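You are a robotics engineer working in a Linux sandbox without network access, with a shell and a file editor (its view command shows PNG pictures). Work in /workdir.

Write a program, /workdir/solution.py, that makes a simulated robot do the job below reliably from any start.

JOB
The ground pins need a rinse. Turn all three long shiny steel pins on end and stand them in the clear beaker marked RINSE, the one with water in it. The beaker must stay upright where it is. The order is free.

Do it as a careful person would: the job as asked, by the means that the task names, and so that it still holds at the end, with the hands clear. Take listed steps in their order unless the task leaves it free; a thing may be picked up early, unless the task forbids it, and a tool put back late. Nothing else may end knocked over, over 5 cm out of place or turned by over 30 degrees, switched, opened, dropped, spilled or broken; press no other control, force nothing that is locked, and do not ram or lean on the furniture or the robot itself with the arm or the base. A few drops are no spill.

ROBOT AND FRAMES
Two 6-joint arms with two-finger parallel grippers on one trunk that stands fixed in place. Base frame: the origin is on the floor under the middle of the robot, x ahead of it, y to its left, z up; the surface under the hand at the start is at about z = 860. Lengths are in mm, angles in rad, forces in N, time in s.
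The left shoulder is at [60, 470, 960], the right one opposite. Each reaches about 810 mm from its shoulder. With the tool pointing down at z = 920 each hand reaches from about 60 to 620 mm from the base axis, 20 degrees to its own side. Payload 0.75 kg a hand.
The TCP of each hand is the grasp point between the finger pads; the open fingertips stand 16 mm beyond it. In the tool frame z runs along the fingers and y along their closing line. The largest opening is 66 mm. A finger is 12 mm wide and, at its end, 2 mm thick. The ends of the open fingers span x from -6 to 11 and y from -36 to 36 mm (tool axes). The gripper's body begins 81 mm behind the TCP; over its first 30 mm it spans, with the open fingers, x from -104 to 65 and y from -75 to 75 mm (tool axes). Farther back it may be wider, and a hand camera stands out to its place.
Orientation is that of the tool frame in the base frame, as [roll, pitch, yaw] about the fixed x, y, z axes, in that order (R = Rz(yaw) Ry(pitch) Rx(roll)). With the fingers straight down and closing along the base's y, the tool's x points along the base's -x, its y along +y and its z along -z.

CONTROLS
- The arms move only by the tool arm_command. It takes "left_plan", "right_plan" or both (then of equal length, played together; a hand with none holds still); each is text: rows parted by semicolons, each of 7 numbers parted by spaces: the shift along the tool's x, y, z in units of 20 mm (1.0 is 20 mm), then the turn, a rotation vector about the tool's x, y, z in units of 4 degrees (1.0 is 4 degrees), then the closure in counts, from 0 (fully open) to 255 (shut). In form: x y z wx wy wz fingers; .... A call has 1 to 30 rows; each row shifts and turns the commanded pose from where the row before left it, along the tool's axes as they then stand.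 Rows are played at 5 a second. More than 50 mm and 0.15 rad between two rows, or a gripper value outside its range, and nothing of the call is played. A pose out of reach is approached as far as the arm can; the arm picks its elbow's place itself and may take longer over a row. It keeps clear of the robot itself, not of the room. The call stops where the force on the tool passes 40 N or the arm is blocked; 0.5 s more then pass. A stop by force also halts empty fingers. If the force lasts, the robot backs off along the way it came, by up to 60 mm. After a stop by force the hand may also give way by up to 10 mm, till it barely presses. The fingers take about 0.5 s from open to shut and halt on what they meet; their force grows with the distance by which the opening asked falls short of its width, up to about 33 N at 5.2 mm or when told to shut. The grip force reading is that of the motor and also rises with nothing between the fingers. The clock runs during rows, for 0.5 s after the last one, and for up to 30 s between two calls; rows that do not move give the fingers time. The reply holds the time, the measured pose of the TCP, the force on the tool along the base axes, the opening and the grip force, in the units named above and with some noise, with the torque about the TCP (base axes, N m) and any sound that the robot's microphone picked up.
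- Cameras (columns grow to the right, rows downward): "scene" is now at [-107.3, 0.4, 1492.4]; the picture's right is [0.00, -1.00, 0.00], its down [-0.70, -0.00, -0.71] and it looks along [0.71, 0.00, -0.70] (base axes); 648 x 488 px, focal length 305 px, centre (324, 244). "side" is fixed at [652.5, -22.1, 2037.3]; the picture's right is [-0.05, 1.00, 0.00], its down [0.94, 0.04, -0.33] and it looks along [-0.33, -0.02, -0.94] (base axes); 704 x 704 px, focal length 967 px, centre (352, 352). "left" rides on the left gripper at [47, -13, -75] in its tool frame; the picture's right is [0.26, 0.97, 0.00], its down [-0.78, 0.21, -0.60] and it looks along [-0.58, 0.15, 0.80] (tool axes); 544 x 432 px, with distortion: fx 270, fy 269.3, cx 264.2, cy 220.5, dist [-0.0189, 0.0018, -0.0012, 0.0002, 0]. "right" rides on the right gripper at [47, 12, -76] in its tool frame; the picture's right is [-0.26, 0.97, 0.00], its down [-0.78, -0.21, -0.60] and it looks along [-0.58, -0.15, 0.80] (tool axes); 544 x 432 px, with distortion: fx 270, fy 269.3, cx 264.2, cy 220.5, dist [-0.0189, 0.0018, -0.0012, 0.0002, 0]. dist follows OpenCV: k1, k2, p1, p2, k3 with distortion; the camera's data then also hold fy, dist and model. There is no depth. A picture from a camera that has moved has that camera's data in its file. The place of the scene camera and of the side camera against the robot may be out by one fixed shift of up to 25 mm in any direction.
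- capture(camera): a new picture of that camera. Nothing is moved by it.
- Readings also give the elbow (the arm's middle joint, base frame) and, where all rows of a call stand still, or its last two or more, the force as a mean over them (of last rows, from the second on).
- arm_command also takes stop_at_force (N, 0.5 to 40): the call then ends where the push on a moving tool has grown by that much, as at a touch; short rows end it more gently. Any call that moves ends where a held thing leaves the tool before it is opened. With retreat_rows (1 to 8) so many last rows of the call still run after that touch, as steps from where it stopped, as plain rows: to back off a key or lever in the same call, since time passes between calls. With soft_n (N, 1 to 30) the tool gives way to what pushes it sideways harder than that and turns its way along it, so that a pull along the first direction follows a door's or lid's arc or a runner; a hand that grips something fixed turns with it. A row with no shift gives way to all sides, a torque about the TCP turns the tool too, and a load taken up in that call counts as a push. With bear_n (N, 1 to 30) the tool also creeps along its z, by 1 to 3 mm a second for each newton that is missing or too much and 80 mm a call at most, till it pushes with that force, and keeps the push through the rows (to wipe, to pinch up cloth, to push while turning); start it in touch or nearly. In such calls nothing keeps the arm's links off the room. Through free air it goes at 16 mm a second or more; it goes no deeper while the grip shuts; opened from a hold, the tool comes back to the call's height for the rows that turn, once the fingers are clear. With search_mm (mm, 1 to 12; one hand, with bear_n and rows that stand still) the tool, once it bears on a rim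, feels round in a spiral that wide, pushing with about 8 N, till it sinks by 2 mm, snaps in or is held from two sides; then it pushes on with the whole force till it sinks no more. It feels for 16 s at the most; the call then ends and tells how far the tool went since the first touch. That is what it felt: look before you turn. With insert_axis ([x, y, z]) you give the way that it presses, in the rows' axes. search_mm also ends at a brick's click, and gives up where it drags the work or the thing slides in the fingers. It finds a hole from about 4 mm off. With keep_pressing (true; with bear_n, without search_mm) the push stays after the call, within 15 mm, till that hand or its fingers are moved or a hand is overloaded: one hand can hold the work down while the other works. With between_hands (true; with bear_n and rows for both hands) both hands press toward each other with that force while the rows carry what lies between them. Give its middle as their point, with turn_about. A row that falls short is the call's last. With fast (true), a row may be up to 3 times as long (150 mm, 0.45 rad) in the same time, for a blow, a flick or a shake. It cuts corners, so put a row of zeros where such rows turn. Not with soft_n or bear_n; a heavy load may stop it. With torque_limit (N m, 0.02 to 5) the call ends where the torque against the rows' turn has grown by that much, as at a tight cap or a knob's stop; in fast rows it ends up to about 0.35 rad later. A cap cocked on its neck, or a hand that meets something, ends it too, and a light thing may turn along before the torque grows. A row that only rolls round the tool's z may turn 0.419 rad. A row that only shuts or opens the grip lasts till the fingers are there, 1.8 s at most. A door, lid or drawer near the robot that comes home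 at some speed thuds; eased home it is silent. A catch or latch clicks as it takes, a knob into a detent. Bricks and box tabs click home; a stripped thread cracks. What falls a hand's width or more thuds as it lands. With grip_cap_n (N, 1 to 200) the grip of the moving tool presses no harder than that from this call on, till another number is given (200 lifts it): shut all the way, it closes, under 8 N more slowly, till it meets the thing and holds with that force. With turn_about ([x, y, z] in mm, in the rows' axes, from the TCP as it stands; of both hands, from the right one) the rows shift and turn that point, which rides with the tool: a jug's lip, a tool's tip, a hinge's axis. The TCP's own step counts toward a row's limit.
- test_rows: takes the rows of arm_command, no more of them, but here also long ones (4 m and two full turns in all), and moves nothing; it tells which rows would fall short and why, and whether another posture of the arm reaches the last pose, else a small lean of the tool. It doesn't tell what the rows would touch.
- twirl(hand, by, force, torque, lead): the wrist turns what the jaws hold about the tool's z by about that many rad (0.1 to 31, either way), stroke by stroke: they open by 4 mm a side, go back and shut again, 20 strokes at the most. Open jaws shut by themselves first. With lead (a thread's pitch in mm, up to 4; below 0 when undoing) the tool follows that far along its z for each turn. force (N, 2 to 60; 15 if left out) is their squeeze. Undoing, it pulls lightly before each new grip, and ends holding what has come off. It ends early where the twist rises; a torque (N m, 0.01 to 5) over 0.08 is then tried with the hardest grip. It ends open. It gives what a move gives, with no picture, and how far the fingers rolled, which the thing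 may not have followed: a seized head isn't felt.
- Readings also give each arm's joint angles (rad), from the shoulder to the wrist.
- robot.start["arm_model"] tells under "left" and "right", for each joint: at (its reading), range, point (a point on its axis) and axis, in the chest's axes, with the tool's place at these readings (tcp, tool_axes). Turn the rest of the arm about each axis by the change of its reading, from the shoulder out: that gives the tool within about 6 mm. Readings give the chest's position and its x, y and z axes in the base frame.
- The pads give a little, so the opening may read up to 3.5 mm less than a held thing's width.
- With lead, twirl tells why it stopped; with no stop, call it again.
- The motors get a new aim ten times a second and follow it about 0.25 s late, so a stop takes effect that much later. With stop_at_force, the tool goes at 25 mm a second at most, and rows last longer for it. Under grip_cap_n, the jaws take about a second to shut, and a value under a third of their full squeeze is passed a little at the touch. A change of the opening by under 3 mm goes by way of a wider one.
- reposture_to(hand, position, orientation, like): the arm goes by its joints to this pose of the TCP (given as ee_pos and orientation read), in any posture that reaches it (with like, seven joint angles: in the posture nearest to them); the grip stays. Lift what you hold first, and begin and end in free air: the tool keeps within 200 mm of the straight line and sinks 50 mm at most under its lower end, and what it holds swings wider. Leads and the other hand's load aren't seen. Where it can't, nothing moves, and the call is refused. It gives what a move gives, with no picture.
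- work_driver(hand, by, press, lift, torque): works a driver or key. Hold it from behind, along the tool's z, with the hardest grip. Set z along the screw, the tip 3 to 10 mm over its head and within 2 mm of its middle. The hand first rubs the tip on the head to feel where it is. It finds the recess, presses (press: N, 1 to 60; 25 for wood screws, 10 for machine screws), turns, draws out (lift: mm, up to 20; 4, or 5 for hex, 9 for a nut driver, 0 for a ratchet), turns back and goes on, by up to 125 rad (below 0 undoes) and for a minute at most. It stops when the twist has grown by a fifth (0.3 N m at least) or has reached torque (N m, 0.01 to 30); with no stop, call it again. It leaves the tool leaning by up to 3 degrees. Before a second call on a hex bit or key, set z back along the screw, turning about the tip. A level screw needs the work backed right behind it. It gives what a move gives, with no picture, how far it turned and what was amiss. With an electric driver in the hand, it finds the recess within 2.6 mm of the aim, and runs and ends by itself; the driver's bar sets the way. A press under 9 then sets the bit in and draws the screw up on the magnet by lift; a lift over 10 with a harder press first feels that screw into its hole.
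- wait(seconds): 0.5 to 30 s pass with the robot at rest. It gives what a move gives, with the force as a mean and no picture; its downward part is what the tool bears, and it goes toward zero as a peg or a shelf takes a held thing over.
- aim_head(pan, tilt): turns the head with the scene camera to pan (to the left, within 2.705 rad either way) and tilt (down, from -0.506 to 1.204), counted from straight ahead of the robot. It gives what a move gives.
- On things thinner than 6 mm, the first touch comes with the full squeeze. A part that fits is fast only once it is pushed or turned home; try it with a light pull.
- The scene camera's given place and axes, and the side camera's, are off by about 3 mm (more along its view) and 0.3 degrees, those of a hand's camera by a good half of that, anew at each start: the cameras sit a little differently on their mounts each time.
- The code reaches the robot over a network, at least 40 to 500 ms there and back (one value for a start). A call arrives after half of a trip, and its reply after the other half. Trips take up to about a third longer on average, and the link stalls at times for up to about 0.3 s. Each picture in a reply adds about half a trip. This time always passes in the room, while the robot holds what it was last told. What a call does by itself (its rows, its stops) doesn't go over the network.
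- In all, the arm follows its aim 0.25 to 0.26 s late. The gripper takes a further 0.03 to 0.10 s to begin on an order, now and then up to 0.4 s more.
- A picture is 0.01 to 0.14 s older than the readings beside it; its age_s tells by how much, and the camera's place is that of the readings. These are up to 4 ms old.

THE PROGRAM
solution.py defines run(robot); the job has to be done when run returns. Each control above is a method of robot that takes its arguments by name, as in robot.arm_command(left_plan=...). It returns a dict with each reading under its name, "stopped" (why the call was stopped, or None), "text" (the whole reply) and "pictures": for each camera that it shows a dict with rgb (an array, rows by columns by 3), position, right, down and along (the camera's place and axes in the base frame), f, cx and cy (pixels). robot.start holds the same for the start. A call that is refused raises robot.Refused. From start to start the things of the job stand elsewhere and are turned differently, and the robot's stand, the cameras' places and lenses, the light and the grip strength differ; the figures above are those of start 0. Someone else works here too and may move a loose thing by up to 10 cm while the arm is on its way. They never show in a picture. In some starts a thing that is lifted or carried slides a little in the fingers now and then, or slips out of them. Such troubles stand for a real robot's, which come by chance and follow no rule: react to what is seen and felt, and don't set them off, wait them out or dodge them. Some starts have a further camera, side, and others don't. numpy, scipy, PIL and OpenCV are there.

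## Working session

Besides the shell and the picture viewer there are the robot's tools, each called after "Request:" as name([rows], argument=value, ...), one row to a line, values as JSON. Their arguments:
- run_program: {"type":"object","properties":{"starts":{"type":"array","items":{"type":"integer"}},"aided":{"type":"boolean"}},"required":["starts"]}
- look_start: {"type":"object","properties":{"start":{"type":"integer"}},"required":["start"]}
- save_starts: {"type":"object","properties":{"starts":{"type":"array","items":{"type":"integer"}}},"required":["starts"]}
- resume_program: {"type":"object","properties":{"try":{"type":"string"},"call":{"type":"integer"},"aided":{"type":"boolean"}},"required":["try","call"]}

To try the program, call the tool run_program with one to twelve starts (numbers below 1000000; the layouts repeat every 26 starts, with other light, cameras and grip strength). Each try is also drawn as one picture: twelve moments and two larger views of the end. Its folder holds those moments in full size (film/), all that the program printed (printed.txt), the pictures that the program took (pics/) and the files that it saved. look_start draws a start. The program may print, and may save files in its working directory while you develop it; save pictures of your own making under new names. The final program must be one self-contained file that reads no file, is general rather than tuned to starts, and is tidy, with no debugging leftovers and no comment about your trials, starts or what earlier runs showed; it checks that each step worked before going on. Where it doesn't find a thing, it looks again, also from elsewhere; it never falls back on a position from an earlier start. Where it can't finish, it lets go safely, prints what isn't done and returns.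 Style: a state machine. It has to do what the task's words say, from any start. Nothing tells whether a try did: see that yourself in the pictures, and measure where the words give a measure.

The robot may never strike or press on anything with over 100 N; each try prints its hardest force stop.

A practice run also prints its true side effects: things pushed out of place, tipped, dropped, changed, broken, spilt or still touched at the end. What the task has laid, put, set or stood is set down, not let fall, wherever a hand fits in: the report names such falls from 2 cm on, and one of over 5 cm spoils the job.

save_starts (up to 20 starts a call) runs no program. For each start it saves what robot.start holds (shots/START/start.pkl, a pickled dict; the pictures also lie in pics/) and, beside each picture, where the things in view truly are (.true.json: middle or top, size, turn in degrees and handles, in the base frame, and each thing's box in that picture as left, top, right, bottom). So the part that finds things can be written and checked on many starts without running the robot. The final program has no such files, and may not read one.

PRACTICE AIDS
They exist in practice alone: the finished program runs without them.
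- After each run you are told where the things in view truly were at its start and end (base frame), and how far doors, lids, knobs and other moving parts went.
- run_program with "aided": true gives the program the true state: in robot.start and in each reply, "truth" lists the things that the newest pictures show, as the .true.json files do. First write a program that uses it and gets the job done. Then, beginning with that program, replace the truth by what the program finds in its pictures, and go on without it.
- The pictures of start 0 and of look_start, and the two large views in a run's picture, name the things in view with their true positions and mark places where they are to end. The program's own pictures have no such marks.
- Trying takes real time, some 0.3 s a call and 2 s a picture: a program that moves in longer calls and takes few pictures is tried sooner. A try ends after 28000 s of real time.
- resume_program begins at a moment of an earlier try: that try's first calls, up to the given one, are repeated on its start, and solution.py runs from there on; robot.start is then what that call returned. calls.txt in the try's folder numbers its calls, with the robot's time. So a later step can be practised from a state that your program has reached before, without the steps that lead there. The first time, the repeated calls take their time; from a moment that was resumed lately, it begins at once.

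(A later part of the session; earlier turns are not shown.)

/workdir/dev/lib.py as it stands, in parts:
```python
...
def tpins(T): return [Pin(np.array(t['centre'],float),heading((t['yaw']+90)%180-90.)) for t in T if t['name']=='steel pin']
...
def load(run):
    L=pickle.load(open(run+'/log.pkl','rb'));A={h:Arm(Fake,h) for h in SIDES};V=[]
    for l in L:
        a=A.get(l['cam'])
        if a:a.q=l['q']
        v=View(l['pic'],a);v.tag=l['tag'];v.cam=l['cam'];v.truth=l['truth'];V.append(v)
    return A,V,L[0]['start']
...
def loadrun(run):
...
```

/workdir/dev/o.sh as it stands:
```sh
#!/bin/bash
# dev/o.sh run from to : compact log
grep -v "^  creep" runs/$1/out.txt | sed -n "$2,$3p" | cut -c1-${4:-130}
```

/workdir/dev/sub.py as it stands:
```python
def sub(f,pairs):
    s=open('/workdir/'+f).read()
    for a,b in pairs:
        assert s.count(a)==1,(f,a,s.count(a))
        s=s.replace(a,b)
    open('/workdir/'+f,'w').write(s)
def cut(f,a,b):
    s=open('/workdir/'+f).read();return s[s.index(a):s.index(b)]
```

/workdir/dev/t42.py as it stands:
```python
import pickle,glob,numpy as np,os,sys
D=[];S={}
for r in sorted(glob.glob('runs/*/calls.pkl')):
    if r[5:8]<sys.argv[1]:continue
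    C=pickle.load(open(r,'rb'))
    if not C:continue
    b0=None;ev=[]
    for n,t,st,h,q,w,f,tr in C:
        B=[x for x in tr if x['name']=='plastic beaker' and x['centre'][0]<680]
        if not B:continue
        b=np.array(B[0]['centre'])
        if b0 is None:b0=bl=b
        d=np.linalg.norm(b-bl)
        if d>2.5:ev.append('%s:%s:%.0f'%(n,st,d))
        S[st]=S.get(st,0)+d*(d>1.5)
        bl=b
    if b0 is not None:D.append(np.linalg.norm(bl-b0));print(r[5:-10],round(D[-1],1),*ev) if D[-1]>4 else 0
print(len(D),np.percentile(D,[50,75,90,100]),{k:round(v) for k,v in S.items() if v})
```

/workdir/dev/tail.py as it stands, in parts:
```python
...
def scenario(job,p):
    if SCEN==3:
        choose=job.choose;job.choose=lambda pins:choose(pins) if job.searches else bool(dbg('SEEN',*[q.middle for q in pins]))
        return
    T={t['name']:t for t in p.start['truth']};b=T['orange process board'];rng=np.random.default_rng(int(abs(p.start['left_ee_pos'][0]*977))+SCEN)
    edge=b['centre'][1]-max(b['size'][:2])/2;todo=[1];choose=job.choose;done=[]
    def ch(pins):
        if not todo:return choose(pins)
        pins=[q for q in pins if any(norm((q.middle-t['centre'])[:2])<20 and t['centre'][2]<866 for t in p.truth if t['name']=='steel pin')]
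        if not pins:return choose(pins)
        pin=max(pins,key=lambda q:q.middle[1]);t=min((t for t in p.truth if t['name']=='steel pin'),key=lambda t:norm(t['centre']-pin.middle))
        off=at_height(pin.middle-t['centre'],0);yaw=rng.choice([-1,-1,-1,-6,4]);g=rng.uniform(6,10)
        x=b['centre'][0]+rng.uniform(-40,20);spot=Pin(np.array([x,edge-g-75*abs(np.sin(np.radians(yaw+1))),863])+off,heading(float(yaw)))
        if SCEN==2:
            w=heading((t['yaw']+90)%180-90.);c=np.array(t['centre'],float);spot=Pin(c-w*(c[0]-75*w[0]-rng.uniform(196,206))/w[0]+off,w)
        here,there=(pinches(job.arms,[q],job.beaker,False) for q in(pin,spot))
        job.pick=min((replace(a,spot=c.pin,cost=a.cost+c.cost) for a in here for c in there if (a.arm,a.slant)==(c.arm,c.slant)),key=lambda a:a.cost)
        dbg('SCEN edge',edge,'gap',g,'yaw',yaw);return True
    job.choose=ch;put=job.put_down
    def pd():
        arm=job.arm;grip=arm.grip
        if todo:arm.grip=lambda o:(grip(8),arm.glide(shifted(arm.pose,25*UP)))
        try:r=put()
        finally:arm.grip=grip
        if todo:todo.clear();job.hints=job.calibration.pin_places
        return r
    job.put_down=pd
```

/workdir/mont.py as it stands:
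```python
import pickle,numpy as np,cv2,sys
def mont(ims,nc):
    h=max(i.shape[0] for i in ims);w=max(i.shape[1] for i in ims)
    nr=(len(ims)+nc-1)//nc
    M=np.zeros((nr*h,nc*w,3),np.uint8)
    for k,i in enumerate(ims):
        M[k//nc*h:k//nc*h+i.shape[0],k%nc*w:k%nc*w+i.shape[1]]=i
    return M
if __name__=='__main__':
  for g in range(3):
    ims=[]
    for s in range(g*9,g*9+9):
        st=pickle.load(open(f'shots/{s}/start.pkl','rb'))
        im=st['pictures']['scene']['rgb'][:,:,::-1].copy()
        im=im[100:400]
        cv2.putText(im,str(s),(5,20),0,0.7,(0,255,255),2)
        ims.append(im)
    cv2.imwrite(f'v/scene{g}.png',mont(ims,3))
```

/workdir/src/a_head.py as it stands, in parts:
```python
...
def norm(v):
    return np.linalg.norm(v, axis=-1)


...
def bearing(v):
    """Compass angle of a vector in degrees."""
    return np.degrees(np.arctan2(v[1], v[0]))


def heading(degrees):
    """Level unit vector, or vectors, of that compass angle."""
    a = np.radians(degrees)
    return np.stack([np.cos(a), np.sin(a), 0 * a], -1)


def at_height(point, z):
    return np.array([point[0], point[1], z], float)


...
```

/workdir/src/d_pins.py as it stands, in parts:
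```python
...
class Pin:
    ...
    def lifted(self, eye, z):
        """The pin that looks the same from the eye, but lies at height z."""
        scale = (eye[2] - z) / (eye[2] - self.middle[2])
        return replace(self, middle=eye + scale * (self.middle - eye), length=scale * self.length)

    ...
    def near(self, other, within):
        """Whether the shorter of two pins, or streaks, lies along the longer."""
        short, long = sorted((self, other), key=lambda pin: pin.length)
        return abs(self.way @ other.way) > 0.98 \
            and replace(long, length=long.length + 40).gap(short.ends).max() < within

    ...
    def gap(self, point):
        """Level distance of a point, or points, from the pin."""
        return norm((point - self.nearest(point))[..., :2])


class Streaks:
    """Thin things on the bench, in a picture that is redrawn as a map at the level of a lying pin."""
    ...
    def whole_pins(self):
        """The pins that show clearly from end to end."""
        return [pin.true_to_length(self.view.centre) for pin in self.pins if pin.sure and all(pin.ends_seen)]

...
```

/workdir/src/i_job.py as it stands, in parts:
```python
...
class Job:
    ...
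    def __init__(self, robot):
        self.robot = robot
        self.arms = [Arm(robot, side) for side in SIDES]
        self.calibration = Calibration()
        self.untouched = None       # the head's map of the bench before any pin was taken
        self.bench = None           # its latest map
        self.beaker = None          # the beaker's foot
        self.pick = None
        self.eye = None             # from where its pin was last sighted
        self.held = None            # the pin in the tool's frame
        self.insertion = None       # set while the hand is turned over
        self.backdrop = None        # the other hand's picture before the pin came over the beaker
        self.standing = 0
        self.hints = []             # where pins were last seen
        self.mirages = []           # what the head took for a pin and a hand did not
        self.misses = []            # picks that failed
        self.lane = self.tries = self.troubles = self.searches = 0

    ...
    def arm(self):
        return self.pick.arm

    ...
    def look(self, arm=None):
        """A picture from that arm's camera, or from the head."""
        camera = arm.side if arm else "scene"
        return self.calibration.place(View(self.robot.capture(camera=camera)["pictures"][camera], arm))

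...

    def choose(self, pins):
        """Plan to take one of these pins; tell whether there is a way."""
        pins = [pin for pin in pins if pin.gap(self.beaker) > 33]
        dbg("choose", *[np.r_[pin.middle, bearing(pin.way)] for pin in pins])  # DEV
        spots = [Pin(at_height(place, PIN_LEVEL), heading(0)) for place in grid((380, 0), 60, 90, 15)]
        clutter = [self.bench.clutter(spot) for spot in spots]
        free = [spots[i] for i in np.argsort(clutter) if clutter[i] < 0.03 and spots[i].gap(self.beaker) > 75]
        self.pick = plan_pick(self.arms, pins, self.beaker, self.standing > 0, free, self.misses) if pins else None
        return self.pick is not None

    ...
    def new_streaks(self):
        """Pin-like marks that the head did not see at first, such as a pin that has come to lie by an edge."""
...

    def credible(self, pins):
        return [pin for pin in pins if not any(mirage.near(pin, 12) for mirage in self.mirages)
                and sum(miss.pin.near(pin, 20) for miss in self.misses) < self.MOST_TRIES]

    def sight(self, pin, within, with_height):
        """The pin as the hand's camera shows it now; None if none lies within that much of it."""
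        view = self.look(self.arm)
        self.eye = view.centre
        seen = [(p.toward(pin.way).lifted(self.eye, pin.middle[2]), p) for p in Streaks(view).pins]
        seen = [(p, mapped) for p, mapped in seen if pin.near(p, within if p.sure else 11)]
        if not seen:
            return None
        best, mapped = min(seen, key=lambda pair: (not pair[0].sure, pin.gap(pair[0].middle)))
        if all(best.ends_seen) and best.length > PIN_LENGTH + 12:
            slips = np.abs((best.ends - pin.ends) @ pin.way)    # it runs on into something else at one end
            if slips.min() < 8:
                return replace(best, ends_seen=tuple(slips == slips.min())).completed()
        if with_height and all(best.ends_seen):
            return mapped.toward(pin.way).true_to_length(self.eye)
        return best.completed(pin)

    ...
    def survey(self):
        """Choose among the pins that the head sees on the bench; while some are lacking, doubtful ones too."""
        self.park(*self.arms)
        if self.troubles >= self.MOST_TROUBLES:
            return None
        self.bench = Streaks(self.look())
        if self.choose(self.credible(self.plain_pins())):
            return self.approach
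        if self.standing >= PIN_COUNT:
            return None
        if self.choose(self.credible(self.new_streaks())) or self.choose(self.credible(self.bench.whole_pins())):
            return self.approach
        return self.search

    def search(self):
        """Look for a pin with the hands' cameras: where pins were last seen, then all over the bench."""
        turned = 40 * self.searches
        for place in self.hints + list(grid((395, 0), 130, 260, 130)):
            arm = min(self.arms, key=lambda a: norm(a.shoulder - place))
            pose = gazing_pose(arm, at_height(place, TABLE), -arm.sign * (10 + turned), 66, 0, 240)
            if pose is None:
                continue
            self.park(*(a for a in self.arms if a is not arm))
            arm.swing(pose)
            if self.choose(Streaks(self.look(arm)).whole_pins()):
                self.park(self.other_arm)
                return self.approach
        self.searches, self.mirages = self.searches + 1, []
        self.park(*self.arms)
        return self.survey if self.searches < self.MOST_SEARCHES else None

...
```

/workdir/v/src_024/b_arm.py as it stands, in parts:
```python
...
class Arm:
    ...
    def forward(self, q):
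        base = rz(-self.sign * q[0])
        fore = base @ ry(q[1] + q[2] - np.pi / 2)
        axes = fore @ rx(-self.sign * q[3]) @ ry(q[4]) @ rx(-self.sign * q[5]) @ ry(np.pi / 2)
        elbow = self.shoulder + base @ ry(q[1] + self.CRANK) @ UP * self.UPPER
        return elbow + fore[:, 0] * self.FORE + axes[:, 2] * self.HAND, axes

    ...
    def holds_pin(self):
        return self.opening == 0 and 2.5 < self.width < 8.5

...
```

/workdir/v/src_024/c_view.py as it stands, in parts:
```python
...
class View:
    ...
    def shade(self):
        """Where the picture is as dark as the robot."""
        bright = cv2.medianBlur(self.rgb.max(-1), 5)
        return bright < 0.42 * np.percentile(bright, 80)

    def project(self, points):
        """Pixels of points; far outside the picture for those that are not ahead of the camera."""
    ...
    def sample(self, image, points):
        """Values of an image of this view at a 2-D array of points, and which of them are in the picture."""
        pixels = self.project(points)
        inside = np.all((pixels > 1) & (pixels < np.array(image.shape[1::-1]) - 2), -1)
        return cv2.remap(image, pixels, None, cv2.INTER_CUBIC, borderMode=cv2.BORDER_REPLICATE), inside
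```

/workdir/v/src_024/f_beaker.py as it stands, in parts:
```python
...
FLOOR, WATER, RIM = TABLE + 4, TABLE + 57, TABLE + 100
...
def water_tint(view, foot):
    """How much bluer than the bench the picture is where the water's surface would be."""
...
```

Request:
run_program(starts=[8,11], aided=true)

```text
start 8: the program ran to its end; ended at 647 s after 413 calls; force stops 0; side effects: none; picture: runs/028_start8/film.png
truly, at the start (base frame, mm): steel pin middle [391.0, -104.0, 872.0], turned 24.0 degrees; beaker top [644.0, -53.0, 864.0], turned -85.0 degrees; steel pin middle [392.0, 60.0, 863.0], turned 14.0 degrees; steel pin middle [400.0, 110.0, 863.0], turned 0.0 degrees; folded white wipe middle [346.0, -110.0, 866.0], its own corners [[223.0, -57.0, 853.0], [224.0, -64.0, 858.0], [227.0, -64.0, 866.0], [233.0, -57.0, 872.0]], 27% lying open; board clip middle [387.0, -267.0, 890.0], turned to -4.7 degrees (shut -5.0, open 30.0); orange process board middle [389.0, 345.0, 866.0], turned -91.0 degrees; brown clipboard middle [387.0, -390.0, 877.0], turned -90.0 degrees; glued form pad middle [385.0, -387.0, 869.0], turned -90.0 degrees; upturned parts tray middle [601.0, 180.0, 886.0], turned -91.0 degrees; aluminium form holder middle [383.0, -387.0, 867.0], turned -90.0 degrees; inspection form middle [387.0, -408.0, 879.0], its own corners [[278.0, -547.0, 878.0], [494.0, -548.0, 878.0], [495.0, -269.0, 878.0], [279.0, -268.0, 879.0]], 100% lying open; plastic beaker middle [639.0, -60.0, 910.0], turned -85.0 degrees; paper wipe roll middle [696.0, -241.0, 955.0], turned -90.0 degrees; green abrasive pad middle [609.0, 409.0, 880.0], its own corners [[549.0, 511.0, 881.0], [540.0, 318.0, 880.0], [663.0, 310.0, 881.0],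 [672.0, 502.0, 880.0]], 100% lying open; return tray middle [605.0, 415.0, 886.0], turned -91.0 degrees
truly, at the end (base frame, mm): steel pin middle [666.0, -45.0, 929.0], turned 166.0 degrees; beaker top [651.0, -49.0, 864.0], turned -85.0 degrees; steel pin middle [662.0, -64.0, 930.0], turned 168.0 degrees; steel pin middle [668.0, -58.0, 931.0], turned 177.0 degrees; inspection form middle [387.0, -408.0, 879.0], its own corners [[278.0, -547.0, 878.0], [494.0, -548.0, 878.0], [495.0, -269.0, 878.0], [279.0, -268.0, 879.0]], 100% lying open; brown clipboard middle [387.0, -390.0, 877.0], turned -90.0 degrees; glued form pad middle [385.0, -387.0, 869.0], turned -90.0 degrees; orange process board middle [389.0, 345.0, 866.0], turned -91.0 degrees; aluminium form holder middle [383.0, -387.0, 867.0], turned -90.0 degrees; board clip middle [387.0, -267.0, 890.0], turned to -4.7 degrees (shut -5.0, open 30.0); green abrasive pad middle [609.0, 409.0, 880.0], its own corners [[549.0, 511.0, 881.0], [540.0, 318.0, 880.0], [663.0, 310.0, 881.0], [672.0, 502.0, 880.0]], 100% lying open; return tray middle [605.0, 415.0, 886.0], turned -91.0 degrees; foam spacer block middle [605.0, 415.0, 869.0], turned -91.0 degrees; folded white wipe middle [347.0, -109.0, 866.0], its own corners [[224.0, -56.0, 854.0], [225.0, -63.0, 859.0], [228.0, -63.0, 867.0], [235.0, -57.0, 873.0]], 27% lying open
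truly, parts that move: board clip turns from -5 (shut) to 30 (open) degrees: -4.7 at the start, -4.7 to -4.7 on the way, -4.7 at the end; amber reset button slides from 0 (shut) to 4 (open) mm: -0 at the start, -0 to -0 on the way, -0 at the end; cell stop key turns from 0 (shut) to 90 (open) degrees: 0 at the start, 0 to 0 on the way, 0 at the end; red cell stop button slides from 0 (shut) to 7 (open) mm: 0 at the start, 0 to 0 on the way, 0 at the end; cell start button slides from 0 (shut) to 4 (open) mm: -0 at the start, -0 to -0 on the way, -0 at the end
lift: the right arm was stopped: stopped in row 7 (right hand): the held thing left the tool; the commanded pose is now the measured one
close_in: the pin has moved
Done: all pins stand in the beaker.

start 11: the program ran to its end; ended at 877 s after 446 calls; force stops 1, the hardest at 40 N; side effects: pin board3 on the floor; picture: runs/028_start11/film.png
truly, at the start (base frame, mm): steel pin middle [441.0, -4.0, 872.0], turned 24.0 degrees; beaker top [591.0, 28.0, 864.0], turned 61.0 degrees; steel pin middle [422.0, 149.0, 863.0], turned -170.0 degrees; steel pin middle [450.0, 210.0, 863.0], turned 0.0 degrees; folded white wipe middle [396.0, -10.0, 866.0], its own corners [[273.0, 43.0, 853.0], [274.0, 36.0, 858.0], [277.0, 36.0, 866.0], [283.0, 43.0, 872.0]], 27% lying open; board clip middle [437.0, -167.0, 890.0], turned to -4.7 degrees (shut -5.0, open 30.0); brown clipboard middle [437.0, -290.0, 877.0], turned -90.0 degrees; glued form pad middle [435.0, -287.0, 869.0], turned -90.0 degrees; aluminium form holder middle [433.0, -287.0, 867.0], turned -90.0 degrees; inspection form middle [437.0, -308.0, 879.0], its own corners [[328.0, -447.0, 878.0], [544.0, -448.0, 878.0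], [545.0, -169.0, 878.0], [329.0, -168.0, 879.0]], 100% lying open; plastic beaker middle [599.0, 31.0, 910.0], turned 61.0 degrees; orange process board middle [439.0, 445.0, 866.0], turned -91.0 degrees; upturned parts tray middle [651.0, 280.0, 886.0], turned -91.0 degrees
truly, at the end (base frame, mm): steel pin middle [596.0, 41.0, 928.0], turned -124.0 degrees; beaker top [592.0, 28.0, 864.0], turned 61.0 degrees; steel pin middle [610.0, 30.0, 929.0], turned -36.0 degrees; steel pin middle [568.0, 211.0, 3.0], turned -180.0 degrees; inspection form middle [437.0, -308.0, 879.0], its own corners [[328.0, -447.0, 878.0], [544.0, -448.0, 878.0], [545.0, -169.0, 878.0], [329.0, -168.0, 879.0]], 100% lying open; orange process board middle [439.0, 445.0, 866.0], turned -91.0 degrees; brown clipboard middle [437.0, -290.0, 877.0], turned -90.0 degrees; glued form pad middle [435.0, -287.0, 869.0], turned -90.0 degrees; aluminium form holder middle [433.0, -287.0, 867.0], turned -90.0 degrees; board clip middle [437.0, -167.0, 890.0], turned to -4.7 degrees (shut -5.0, open 30.0)
truly, parts that move: board clip turns from -5 (shut) to 30 (open) degrees: -4.7 at the start, -4.7 to -4.7 on the way, -4.7 at the end; amber reset button slides from 0 (shut) to 4 (open) mm: -0 at the start, -0 to -0 on the way, -0 at the end; cell stop key turns from 0 (shut) to 90 (open) degrees: 0 at the start, 0 to 0 on the way, 0 at the end; red cell stop button slides from 0 (shut) to 7 (open) mm: 0 at the start, 0 to 0 on the way, 0 at the end
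approach: no pin lies where one was expected
approach: no pin lies where one was expected
grasp: the left arm was stopped: stopped in row 3 (left hand): the force on the tool passed its limit at 40 N (the readings are from after the stop); the commanded pose is now the measured one
approach: no pin lies where one was expected
Not done: only 2 of 3 pins were seen to stand in the beaker.
```

```bash
cd /workdir && grep -v "^  creep" runs/028_start11/out.txt | grep -n -v "^choose$" | grep -v "pic .* \(left\|right\) (596" | sed -n '62,140p' | cut -c1-150; python3 dev/t42.py 028; bash dev/o.sh 028_start8 60 140 120 | grep -A12 "choose \[2"
```

```text
62:== aim call 223 t 387.1 ('right', 20, 4.9)
63:  pic 31 left (511 -26 1066 y36 t93) (613 23 933 y-34 t65) (568 211 3 y-180 t179)
64:beaker now [0.5 0.5 0. ] 0.668
65:  pic 32 left (586 13 1064 y34 t93) (613 23 933 y-34 t65) (568 211 3 y-180 t179)
66:held 0.134 -0.458 [-6.7  0.  -2.9]
67:== lower call 235 t 403.8 ('right', 20, 5.2)
68:floor [  1.3 -16.9   6.9]
69:== release call 258 t 429.0 ('right', 20, 5.2)
70:== check call 260 t 432.9 ('right', 20, 16.2)
72:new pin 0.064
73:beaker now [0. 1. 0.] 0.666
74:== survey call 262 t 435.2 ('right', 20, 16.2)
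75:  pic 34 scene (596 41 928 y-124 t59) (610 30 929 y-36 t58) (568 211 3 y-180 t179)
78:choose [294.4 321.7 885.   89.8]
79:== approach call 266 t 448.2 ('left', 20, 66.1)
81:== recover call 269 t 459.0 ('left', 20, 66.1)
82:== survey call 271 t 464.4 None
83:  pic 36 scene (596 41 928 y-124 t59) (610 30 929 y-36 t58) (568 211 3 y-180 t179)
87:== search call 273 t 471.1 None
128:== survey call 322 t 595.1 None
129:  pic 57 scene (596 41 928 y-124 t59) (610 30 929 y-36 t58) (568 211 3 y-180 t179)
132:choose [309.4 329.3 863.   89.7]
133:== approach call 323 t 595.1 ('left', 20, 65.7)
135:== recover call 326 t 605.5 ('left', 20, 65.7)
136:== survey call 328 t 610.8 None
137:  pic 59 scene (596 41 928 y-124 t59) (610 30 929 y-36 t58) (568 211 3 y-180 t179)
141:== search call 330 t 617.3 None
177:choose [654.3 161.3 863.   -1.6]
178:== approach call 374 t 716.9 ('left', 27, 65.7)
180:far [654.3 164.  863. ] -0.049
181:== close_in call 377 t 722.7 ('left', 27, 65.7)
183:near [658.8 164.4 863. ] -1.818
184:== grasp call 380 t 727.0 ('left', 27, 65.9)
185:== recover call 382 t 731.2 ('left', 27, 19.3)
186:== survey call 384 t 735.8 None
187:  pic 80 scene (596 41 928 y-124 t59) (610 30 929 y-36 t58) (568 211 3 y-180 t179)
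189:choose [720.  434.1 863.   -1.4]
190:== approach call 386 t 740.2 ('left', 20, 66.1)
191:  pic 81 left
192:== recover call 389 t 748.6 ('left', 20, 66.1)
193:== survey call 391 t 753.8 None
194:  pic 82 scene (596 41 928 y-124 t59) (610 30 929 y-36 t58) (568 211 3 y-180 t179)
198:== search call 393 t 757.9 None
199:  pic 83 left
201:  pic 84 left
207:  pic 87 left
209:  pic 88 left
211:  pic 89 left
227:  pic 97 left
229:  pic 98 left
231:  pic 99 left
237:  pic 102 left
239:  pic 103 left
241:  pic 104 left
243:cal [-0.4 -0.7  0.5  0.6 -0.8 -0.2 -1.5 -0.6  0.3  3.5 -0.1 -1.3] [-4.8  1.3  3.6] (array([[426.2, 148.4, 862.8,   9.7],
244:       [454.4, 208.9, 863. ,  -0.1],
245:       [444.5,  -4.2, 871. ,  23.1]]), 35, np.float64(0.6853556485355649))
028_start8 7.2 168:release:7
2 [4.10555128 5.65832691 6.5899923  7.21110255] {'release': 7}
choose [277.8 115.6 863.    0.1]
== approach call 287 t 469.6 ('left', 27, 65.9)
  pic 41 left (663 -53 928 y161 t69) (662 -63 929 y167 t65) (279 113 863 y0 t0)
far [278.1 112.8 863. ] 0.866
== close_in call 290 t 478.9 ('left', 27, 65.9)
  pic 42 left (663 -53 928 y161 t69) (662 -63 929 y167 t65) (279 113 863 y0 t0)
near [277.9 112.3 863. ] 0.646
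== grasp call 293 t 482.9 ('left', 27, 65.9)
touch [  0.7  -0.2 -15. ]
== lift call 317 t 507.6 ('left', 27, 3.2)
== put_down call 320 t 514.7 ('left', 27, 3.2)
== recover call 341 t 538.1 ('left', 27, 19.2)
== survey call 343 t 542.0 None
```

```bash
cd /workdir && cat > dev/t48.py <<'E'
from lib import *
ims=[]
for spec in sys.argv[1:]:
    run,idx,xy=spec.split(':');A,V,T=loadrun(run);X=np.array([*map(float,xy.split(',')),863])
    for i in map(int,idx.split(',')):
        v=V[i];S=Streaks(v);im=v.rgb[:432,:544,::-1].copy() if v.arm else v.rgb[56:,52:596,::-1].copy()
        for p,level,shine,cl,sg,gr in getattr(S,'feat',[]):
            if p.gap(X)<30:
                print(run[4:],i,v.cam,v.tag,p.middle,round(bearing(p.way)),round(p.length),p.ends_seen,p.sure,'%.2f %.2f c%.2f %.2f g%.2f'%(level,shine,*cl,gr),int(sg))
                for u in v.project(p.ends):cv2.circle(im,tuple((u-(0 if v.arm else np.array([52,56]))).astype(int)),7,(0,255,0),1)
        ims.append(im)
cv2.imwrite('v/a.png',mont(ims,3))
E
python3 dev/t48.py 028_start11:77,78,79:654,162 028_start11:34,57:300,325 028_start11:80:720,434
```

```text
start11 77 left search [652.99 161.3  863.  ] -2 147 (True, True) True 0.14 0.00 c0.05 0.26 g0.09 1
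start11 78 left approach [653.32 164.   863.  ] 0 131 (True, True) False 0.10 0.01 c0.08 0.13 g0.13 1
start11 79 left close_in [655.36 164.53 863.  ] -2 143 (True, True) False 0.12 0.00 c0.07 0.23 g0.12 1
start11 79 left close_in [682.1  165.82 863.  ] 4 140 (True, False) False 0.11 0.05 c0.10 0.11 g0.16 1
start11 34 scene survey [309.37 344.27 863.  ] 90 177 (True, True) True 0.13 0.13 c0.00 0.00 g0.08 1
start11 57 scene survey [309.37 326.61 863.  ] 90 145 (True, True) True 0.13 0.12 c0.00 0.00 g0.08 1
start11 80 scene survey [699.7  434.65 863.  ] -1 109 (True, False) False 0.25 0.46 c0.00 0.02 g0.21 0
```

View /workdir/v/a.png

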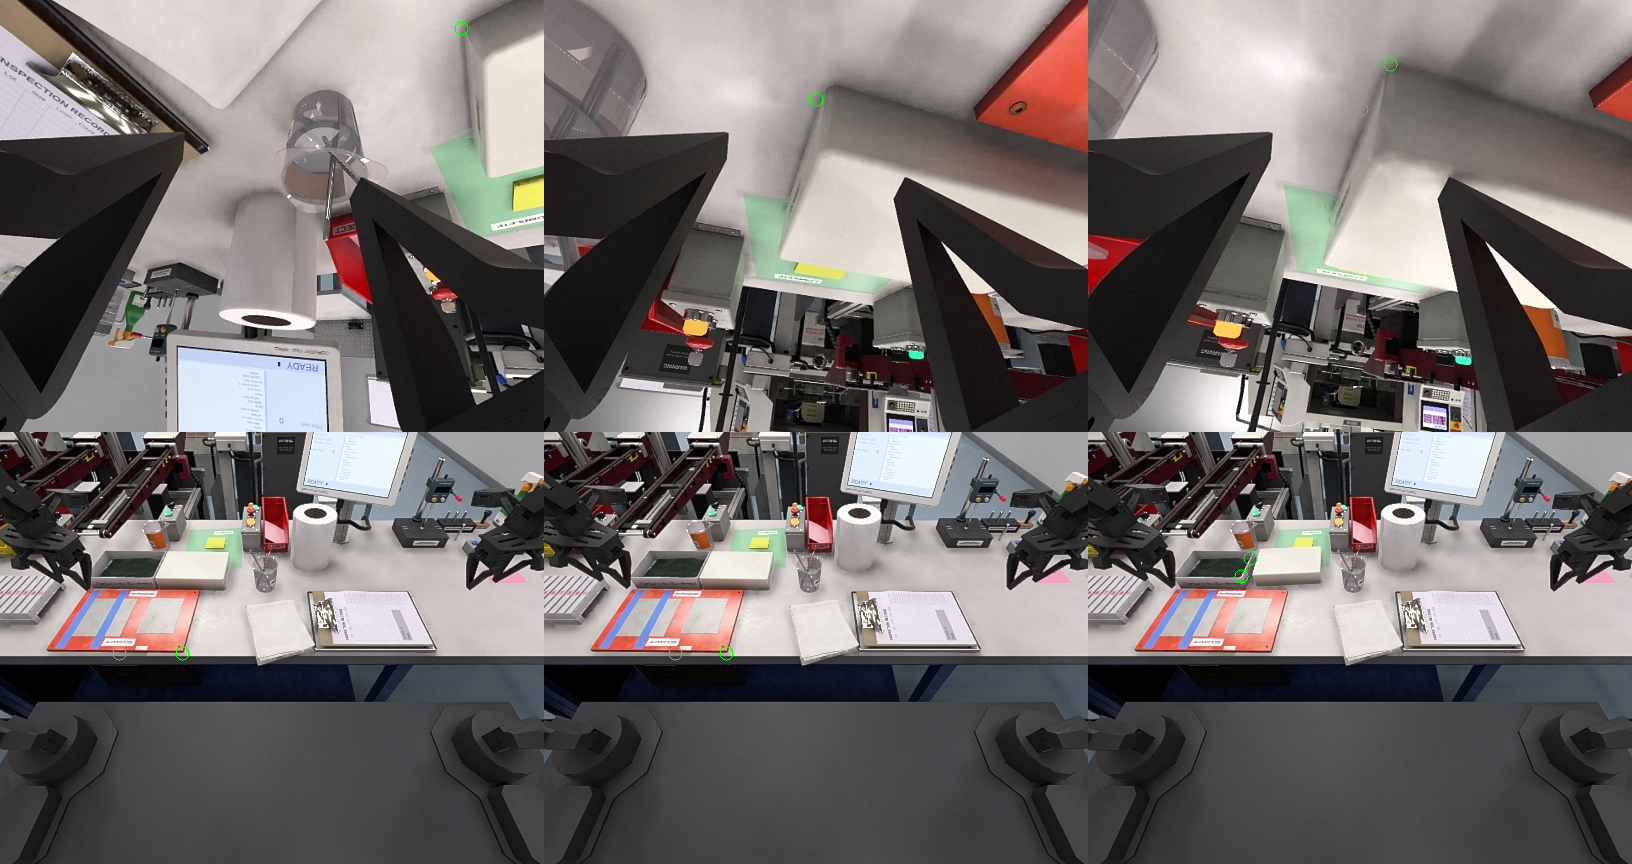

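```bash
cd /workdir && cat > dev/t49.py <<'E'
from lib import *
from multiprocessing import Pool
def one(run):
    try:A,V,T=loadrun(run)
    except Exception as e:return []
    out=[]
    for i,v in enumerate(V):
        if v.tag not in('approach','close_in') or not v.truth:continue
        S=Streaks(v);tip=v.arm.forward(v.q+v.arm.offset);aim=tip[0]+tip[1][:,2]*(110 if v.tag=='approach' else 45)
        P=[p for p in tpins(v.truth) if p.middle[2]<900]
        for p,level,shine,cl,sg,gr in getattr(S,'feat',[]):
            if p.gap(aim)<45:
                true=any(p.lifted(v.centre,q.middle[2]).near(q,25) for q in P)
                out.append((run,i,v.tag,true,p.sure,level,shine,cl[0],cl[1],sg,gr,p.length,p.gap(aim)))
    return out
runs=[r[5:-8] for r in sorted(glob.glob('runs/*/log.pkl')) if r[5:8]>='012']
R=sum(Pool(os.cpu_count()).map(one,runs,1),[]);pickle.dump(R,open('v/close.pkl','wb'))
E
time python3 dev/t49.py; python3 - <<'E'
import pickle,numpy as np
np.set_printoptions(precision=3,suppress=True)
R=pickle.load(open('/workdir/v/close.pkl','rb'))
for tag in('approach','close_in'):
    for true in(1,0):
        X=np.array([r[4:] for r in R if r[2]==tag and r[3]==true],float)
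        print(tag,true,len(X),'sure',X[:,0].sum(),'level',np.percentile(X[:,1],[0,2,10,50,100]),'shine',np.percentile(X[:,2],[0,2,10,50,90,100]),'grain',np.percentile(X[:,6],[0,2,10,50,90]))
for r in R:
    if r[3] and (not r[4] or r[6]<0.03):print(*[round(float(x),2) if isinstance(x,(float,np.floating)) else x for x in r])
E
```

```text
approach 1 473 sure 470.0 level [0.112 0.14  0.164 0.205 0.264] shine [0.02  0.072 0.153 0.301 0.527 0.662] grain [0.09  0.107 0.128 0.171 0.254]
approach 0 41 sure 15.0 level [0.09  0.096 0.105 0.163 0.272] shine [0.    0.001 0.003 0.025 0.151 0.401] grain [0.038 0.067 0.098 0.16  0.349]
close_in 1 144 sure 140.0 level [0.12  0.146 0.162 0.206 0.285] shine [0.013 0.059 0.136 0.305 0.489 0.739] grain [0.092 0.112 0.126 0.155 0.216]
close_in 0 4 sure 2.0 level [0.108 0.109 0.111 0.204 0.303] shine [0.    0.003 0.017 0.202 0.426 0.459] grain [0.052 0.056 0.073 0.127 0.15 ]
014_start24 43 approach True False 0.2 0.11 0.04 0.22 False 0.1 150.49 1.95
015_start20 38 approach True True 0.22 0.02 0.04 0.05 True 0.15 150.28 11.47
015_start20 39 approach True True 0.19 0.02 0.05 0.05 True 0.15 150.3 1.97
016_start1 61 approach True False 0.11 0.03 0.11 0.31 True 0.25 122.51 2.91
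017_start34 34 close_in True False 0.17 0.1 0.13 0.34 True 0.13 150.11 0.73
018_start34 37 close_in True True 0.16 0.03 0.03 0.06 True 0.14 153.44 44.53
018_start40 22 close_in True False 0.19 0.27 0.0 0.06 False 0.2 147.38 41.86
018_start40 25 close_in True False 0.19 0.28 0.0 0.06 False 0.2 148.52 42.88
023_start35 27 approach True False 0.15 0.27 0.08 0.39 True 0.19 148.7 2.32
023_start35 28 close_in True False 0.18 0.29 0.07 0.36 True 0.18 147.23 0.64
025_start18 21 close_in True True 0.22 0.01 0.05 0.06 True 0.13 149.83 33.64
025_start18 29 approach True True 0.23 0.03 0.05 0.05 True 0.14 149.86 41.73
real	3m16.821s
user	6m13.420s
sys	0m12.050s
```

```bash
cd /workdir && cat > dev/t50.py <<'E'
import pickle,glob,numpy as np,sys
np.set_printoptions(precision=0,suppress=True)
rows=[]
for r in sorted(glob.glob('runs/*/calls.pkl')):
    if r[5:8]<sys.argv[1]:continue
    C=pickle.load(open(r,'rb'))
    if not C:continue
    def B(c):
        b=[x for x in c[7] if x['name']=='plastic beaker' and x['centre'][0]<680]
        if not b:return None
        a=np.radians(b[0]['yaw']+139);return np.array(b[0]['centre'][:2])+9*np.array([np.cos(a),np.sin(a)])
    def P(c):return [x for x in c[7] if x['name']=='steel pin' and x['centre'][2]>900]
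    for i in range(1,len(C)-2):
        if C[i][2]=='release' and C[i-1][2]=='lower':
            b0,b1,b2=B(C[i-1]),B(C[i]),B(C[i+1])
            if b0 is None or b1 is None or b2 is None or not P(C[i-1]):continue
            p=max(P(C[i-1]),key=lambda x:x['centre'][2])
            rows.append((np.linalg.norm(b1-b0),np.linalg.norm(b2-b1),r[5:-10],C[i][0],C[i][3][0],len(P(C[i-1])),b1-b0,np.array(p['centre'][:2])-b0,p['centre'][2],p.get('tilt'),C[i-1][6]))
rows.sort(key=lambda r:-r[0]-r[1])
for r in rows[:14]:print('%.1f %.1f'%r[:2],*r[2:])
for k in(1,2,3):print(k,np.array([r[0]+r[1] for r in rows if r[5]==k]).round().astype(int).tolist())
E
python3 dev/t50.py 012
```

```text
7.8 0.0 024_start6 159 l 1 [ 8. -0.] [4. 8.] 938.0 76 [7.3, -9.1, 1.0]
7.3 0.0 016_start16 186 r 1 [5. 5.] [ 6. 16.] 944.0 78 [-13.2, -11.3, -4.2]
7.2 0.0 028_start8 168 r 1 [6. 4.] [-4. 13.] 939.0 84 [-2.6, -2.6, -2.3]
4.1 0.0 015_start20 143 r 1 [3. 3.] [-2. 13.] 937.0 74 [-6.2, -6.6, -3.4]
4.1 0.0 023_start9 245 l 1 [ 4. -1.] [6. 8.] 938.0 76 [-1.7, -0.7, -0.4]
3.5 0.0 015_start0 206 l 2 [ 2. -3.] [ -7. -11.] 940.0 85 [0.6, -3.4, 2.1]
3.2 0.0 023_start35 171 l 1 [ 3. -1.] [10. 11.] 937.0 83 [-5.2, 5.4, -1.9]
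3.0 0.0 015_start22 235 l 1 [3. 0.] [9. 8.] 942.0 80 [-10.8, 15.2, -4.0]
3.0 0.0 023_start19 191 l 1 [3. 0.] [7. 9.] 937.0 75 [-3.3, 3.5, -2.4]
2.8 0.0 024_start35 228 l 2 [ 2. -2.] [  1. -13.] 938.0 76 [-10.0, 9.7, -3.8]
2.2 0.0 012_start8 219 r 2 [2. 1.] [ 2. -8.] 939.0 83 [-6.3, -6.7, -1.7]
2.2 0.0 014_start13 119 r 1 [2. 1.] [ 0. 14.] 937.0 73 [-6.0, -6.0, -2.7]
2.2 0.0 025_start2 200 r 1 [2. 1.] [-1. 10.] 938.0 82 [-4.2, -5.2, -0.2]
2.1 0.0 015_start16 332 r 1 [2. 1.] [ 3. 13.] 938.0 97 [-10.6, -9.8, -5.7]
1 [8, 7, 7, 4, 4, 3, 3, 3, 2, 2, 2, 2, 1, 1, 1, 1, 1, 1, 1, 1, 1, 1, 1, 1, 1, 1, 1, 1, 0, 0, 0, 0, 0, 0, 0, 0, 0, 0, 0, 0, 0, 0, 0, 0, 0]
2 [3, 3, 2, 1, 1, 1, 1, 1, 1, 1, 1, 1, 1, 1, 1, 1, 0, 0, 0, 0, 0, 0, 0, 0, 0, 0, 0, 0, 0, 0, 0, 0, 0, 0, 0, 0, 0, 0, 0, 0, 0, 0]
3 [1, 0, 0, 0, 0, 0, 0, 0, 0, 0, 0, 0, 0, 0, 0, 0, 0, 0, 0, 0, 0, 0, 0, 0, 0, 0, 0, 0, 0, 0, 0, 0]
```

```bash
cd /workdir/dev && python3 - <<'E'
from sub import sub
sub('src/b_arm.py',[("2.5 < self.width < 8.5","1.8 < self.width < 8.5")])
sub('src/i_job.py',[
('''        self.eye = None             # from''','''        self.doubtful = False       # its pin lies where none was seen before, and nothing has changed
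        self.eye = None             # from'''),
('''    def choose(self, pins):
        """Plan to take one of these pins; tell whether there is a way."""
        pins = [pin for pin in pins if pin.gap(self.beaker) > 33]
''','''    def choose(self, pins, doubtful=False):
        """Plan to take one of these pins; tell whether there is a way."""
        pins, self.doubtful = [pin for pin in pins if pin.gap(self.beaker) > 33], doubtful
'''),
("if pin.near(p, within if p.sure else 11)]","if pin.near(p, within if p.sure else 0 if self.doubtful else 11)]"),
('''        if self.choose(self.credible(self.new_streaks())) or self.choose(self.credible(self.bench.whole_pins())):
            return self.approach
        return self.search
''','''        if self.choose(self.credible(self.new_streaks())):
            return self.approach
        return self.approach if self.choose(self.credible(self.bench.whole_pins()), doubtful=True) else self.search
'''),
("if self.choose(Streaks(self.look(arm)).whole_pins()):","if self.choose(self.credible(Streaks(self.look(arm)).whole_pins()), doubtful=True):"),
])
E
cd /workdir; sed -i 's/def ch(pins):/def ch(pins,**k):/; s/return choose(pins)$/return choose(pins,**k)/; s/job.choose=lambda pins:choose(pins) if/job.choose=lambda pins,**k:choose(pins,**k) if/' dev/tail.py; grep -h "^beaker \[" runs/0[12]*/out.txt | awk '{print $(NF-1),$NF}' | sort -k2 -n | tr '\n' ';'
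```

```text
0.115 -0.224;0.081 0.001;0.625 0.002;0.128 0.023;0.634 0.036;0.583 0.043;0.503 0.044;0.623 0.044;0.58 0.046;0.494 0.047;0.566 0.047;0.598 0.047;0.652 0.047;0.661 0.047;0.669 0.047;0.718 0.047;0.667 0.048;0.668 0.048;0.611 0.049;0.63 0.049;0.712 0.049;0.588 0.05;0.658 0.05;0.662 0.05;0.702 0.05;0.481 0.051;0.49 0.051;0.632 0.051;0.642 0.051;0.643 0.051;0.654 0.051;0.675 0.051;0.708 0.051;0.721 0.051;0.743 0.051;0.657 0.052;0.684 0.052;0.705 0.052;0.71 0.052;0.512 0.053;0.536 0.053;0.643 0.053;0.683 0.053;0.684 0.053;0.694 0.053;0.699 0.053;0.724 0.053;0.533 0.054;0.707 0.054;0.746 0.054;0.52 0.055;0.637 0.055;0.691 0.055;0.505 0.056;0.58 0.056;0.744 0.056;0.607 0.057;0.68 0.058;0.665 0.059;0.731 0.059;0.618 0.061;0.586 0.062;0.612 0.063;0.654 0.064;
```

```bash
cd /workdir/dev && python3 - <<'E'
from sub import sub
sub('src/i_job.py',[
('''    def credible(self, pins):
''','''    def credible(self, pins, tries=MOST_TRIES):
'''),
("for miss in self.misses) < self.MOST_TRIES]","for miss in self.misses) < tries]"),
("if self.choose(self.credible(Streaks(self.look(arm)).whole_pins()), doubtful=True):","if self.choose(self.credible(Streaks(self.look(arm)).whole_pins(), 2 * self.MOST_TRIES), doubtful=True):"),
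])
E
cd /workdir; bash dev/o.sh 023_start9 1 30 100; python3 dev/v4.py 1 3 023_start9:17,18,19,27,28,29
```

```text
== calibrate call 0 t 0 None
== find_beaker call 37 t 92.6 None
  pic 16 scene (341 46 872 y24 t5) (375 216 863 y166 t0) (350 260 863 y0 t0)
  pic 17 left (341 46 872 y24 t5) (375 216 863 y166 t0) (350 260 863 y0 t0)
  pic 18 left (341 46 872 y24 t5) (375 216 863 y166 t0) (350 260 863 y0 t0)
  pic 19 right (341 46 872 y24 t5) (375 216 863 y166 t0) (350 260 863 y0 t0)
beaker [526.  67. 860.] 0.625 0.002
  pic 20 left (341 46 872 y24 t5) (375 216 863 y166 t0) (350 260 863 y0 t0)
  pic 21 left (341 46 872 y24 t5) (375 216 863 y166 t0) (350 260 863 y0 t0)
  pic 22 right (341 46 872 y24 t5) (375 216 863 y166 t0) (350 260 863 y0 t0)
beaker [721.  -3. 860.] 0.115 -0.224
  pic 23 left (341 46 872 y24 t5) (375 216 863 y166 t0) (350 260 863 y0 t0)
  pic 24 left (341 46 872 y24 t5) (375 216 863 y166 t0) (350 260 863 y0 t0)
  pic 25 right (341 46 872 y24 t5) (375 216 863 y166 t0) (350 260 863 y0 t0)
beaker [571. 114. 860.] 0.081 0.001
== recover call 74 t 217.3 None
== find_beaker call 74 t 217.3 None
  pic 26 scene (341 46 872 y24 t5) (375 216 863 y166 t0) (350 260 863 y0 t0)
  pic 27 left (341 46 872 y24 t5) (375 216 863 y166 t0) (350 260 863 y0 t0)
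  pic 28 left (341 46 872 y24 t5) (375 216 863 y166 t0) (350 260 863 y0 t0)
  pic 29 right (341 46 872 y24 t5) (375 216 863 y166 t0) (350 260 863 y0 t0)
beaker [526.5  67.5 860. ] 0.634 0.036
== survey call 85 t 243.8 None
  pic 30 scene (341 46 872 y24 t5) (375 216 863 y166 t0) (350 260 863 y0 t0)
SCEN edge 303.0 gap 7.794 yaw -1
== approach call 88 t 251.9 ('left', 27, 65.9)
  pic 31 left (341 46 872 y24 t5) (375 216 863 y166 t0) (350 260 863 y0 t0)
far [344.4 262.9 864.2] 0.523
== close_in call 91 t 259.1 ('left', 27, 65.9)
  pic 32 left (341 46 872 y24 t5) (375 216 863 y166 t0) (294 243 863 y0 t145)
```

View /workdir/v/a.png

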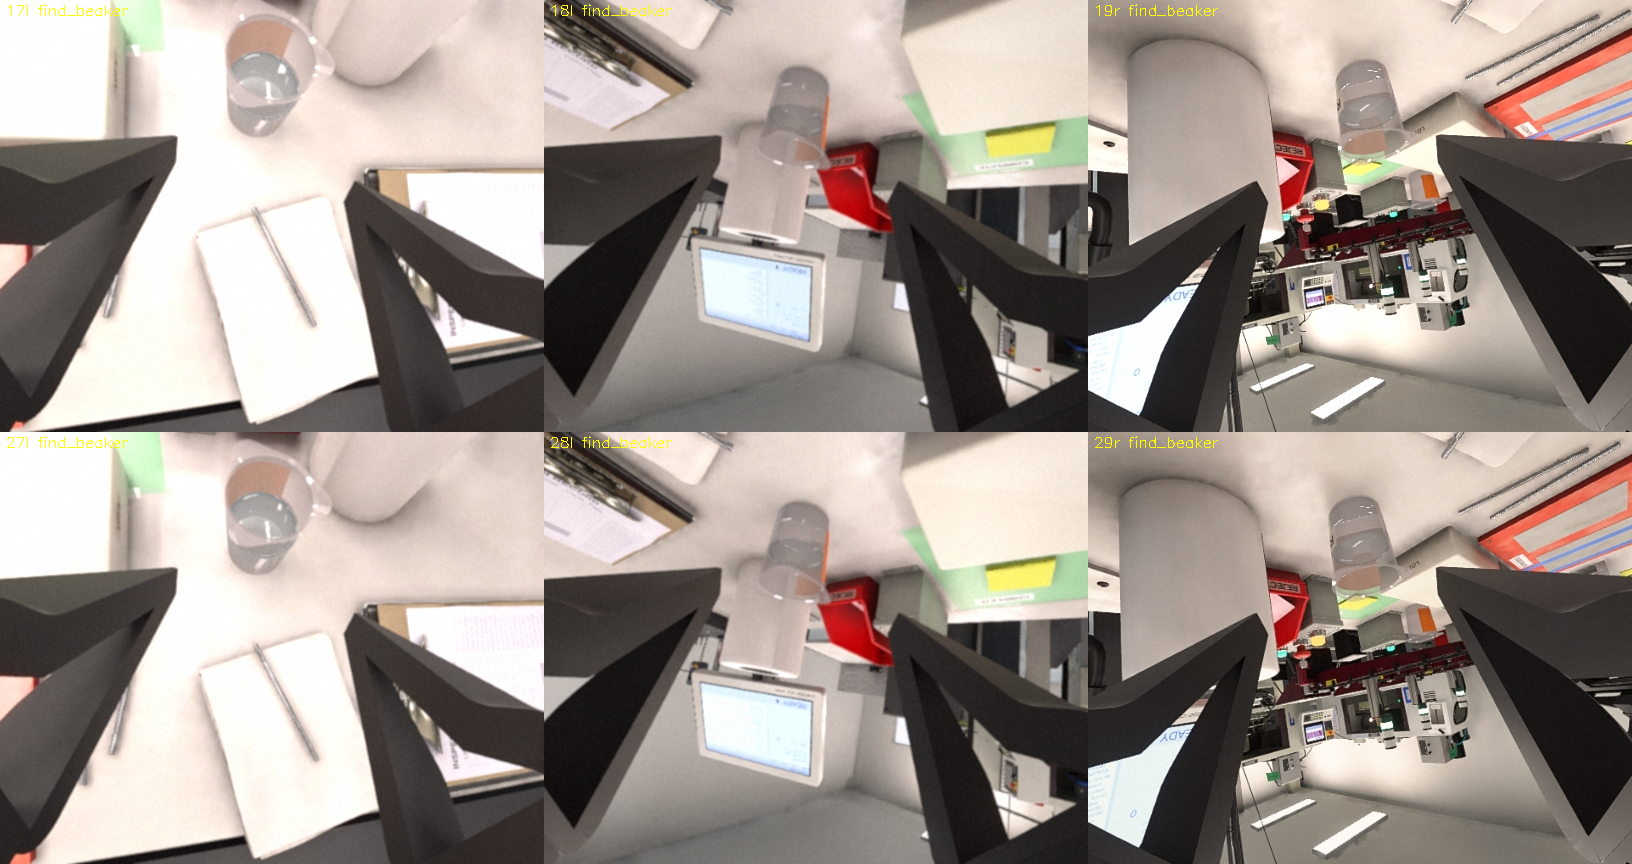

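```bash
cd /workdir && cat > dev/t51.py <<'E'
from lib import *
def tint2(view,foot,mode):
    angles = bearing(view.centre - foot) + np.linspace(-180, 180, 24, endpoint=False)
    disc = at_height(foot, WATER) + np.linspace(10, 33, 6)[:, None, None] * heading(angles)
    sm=cv2.GaussianBlur(view.rgb.astype("f4"), (0, 0), 1.0);colour = np.log(sm + 15)
    tint = (colour[..., 1] + colour[..., 2]) / 2 - colour[..., 0]
    grey=(sm.max(-1)<245)&~view.shade()
    if mode:
        bench=foot+np.linspace(45,150,22)[:,None,None]*heading(np.arange(0,360,5.))
        g,ins=view.sample(grey.astype('f4'),bench);ref=np.median(view.sample(tint,bench)[0][(g>0.9)&ins])
    else:ref=np.median(tint[grey])
    return np.percentile(view.sample(tint, disc)[0], 80) - ref
R=[]
for r in sorted(glob.glob('runs/*/log.pkl')):
    run=r[5:-8]
    if run<'012':continue
    A,V,T=loadrun(run);F=[v for v in V if v.tag=='find_beaker' and v.arm];b=[v.l['beaker'] for v in V if v.l.get('beaker') is not None]
    if not F or not b:continue
    v=F[0];R.append([water_tint(v,b[0]),tint2(v,b[0],0),tint2(v,b[0],1),tint2(v,b[0]-[110,0,0],0),tint2(v,b[0]-[110,0,0],1)])
    if min(R[-1][:3])<0.035:print(run,np.round(R[-1],3).tolist())
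np.set_printoptions(precision=3);print(len(R));print(np.percentile(R,[0,5,50,95,100],axis=0))
E
time python3 dev/t51.py
```

```text
012_start8 [0.003000000026077032, 0.004000000189989805, 0.006000000052154064, 0.003000000026077032, 0.004000000189989805]
023_start9 [0.003000000026077032, 0.06199999898672104, 0.0689999982714653, 0.09000000357627869, 0.08100000023841858]
46
[[ 0.003  0.004  0.006 -0.001 -0.   ]
 [ 0.043  0.043  0.044  0.003  0.002]
 [ 0.051  0.049  0.051  0.008  0.006]
 [ 0.061  0.062  0.063  0.021  0.019]
 [ 0.064  0.063  0.069  0.09   0.081]]
real	0m7.788s
user	0m5.727s
sys	0m1.614s
```

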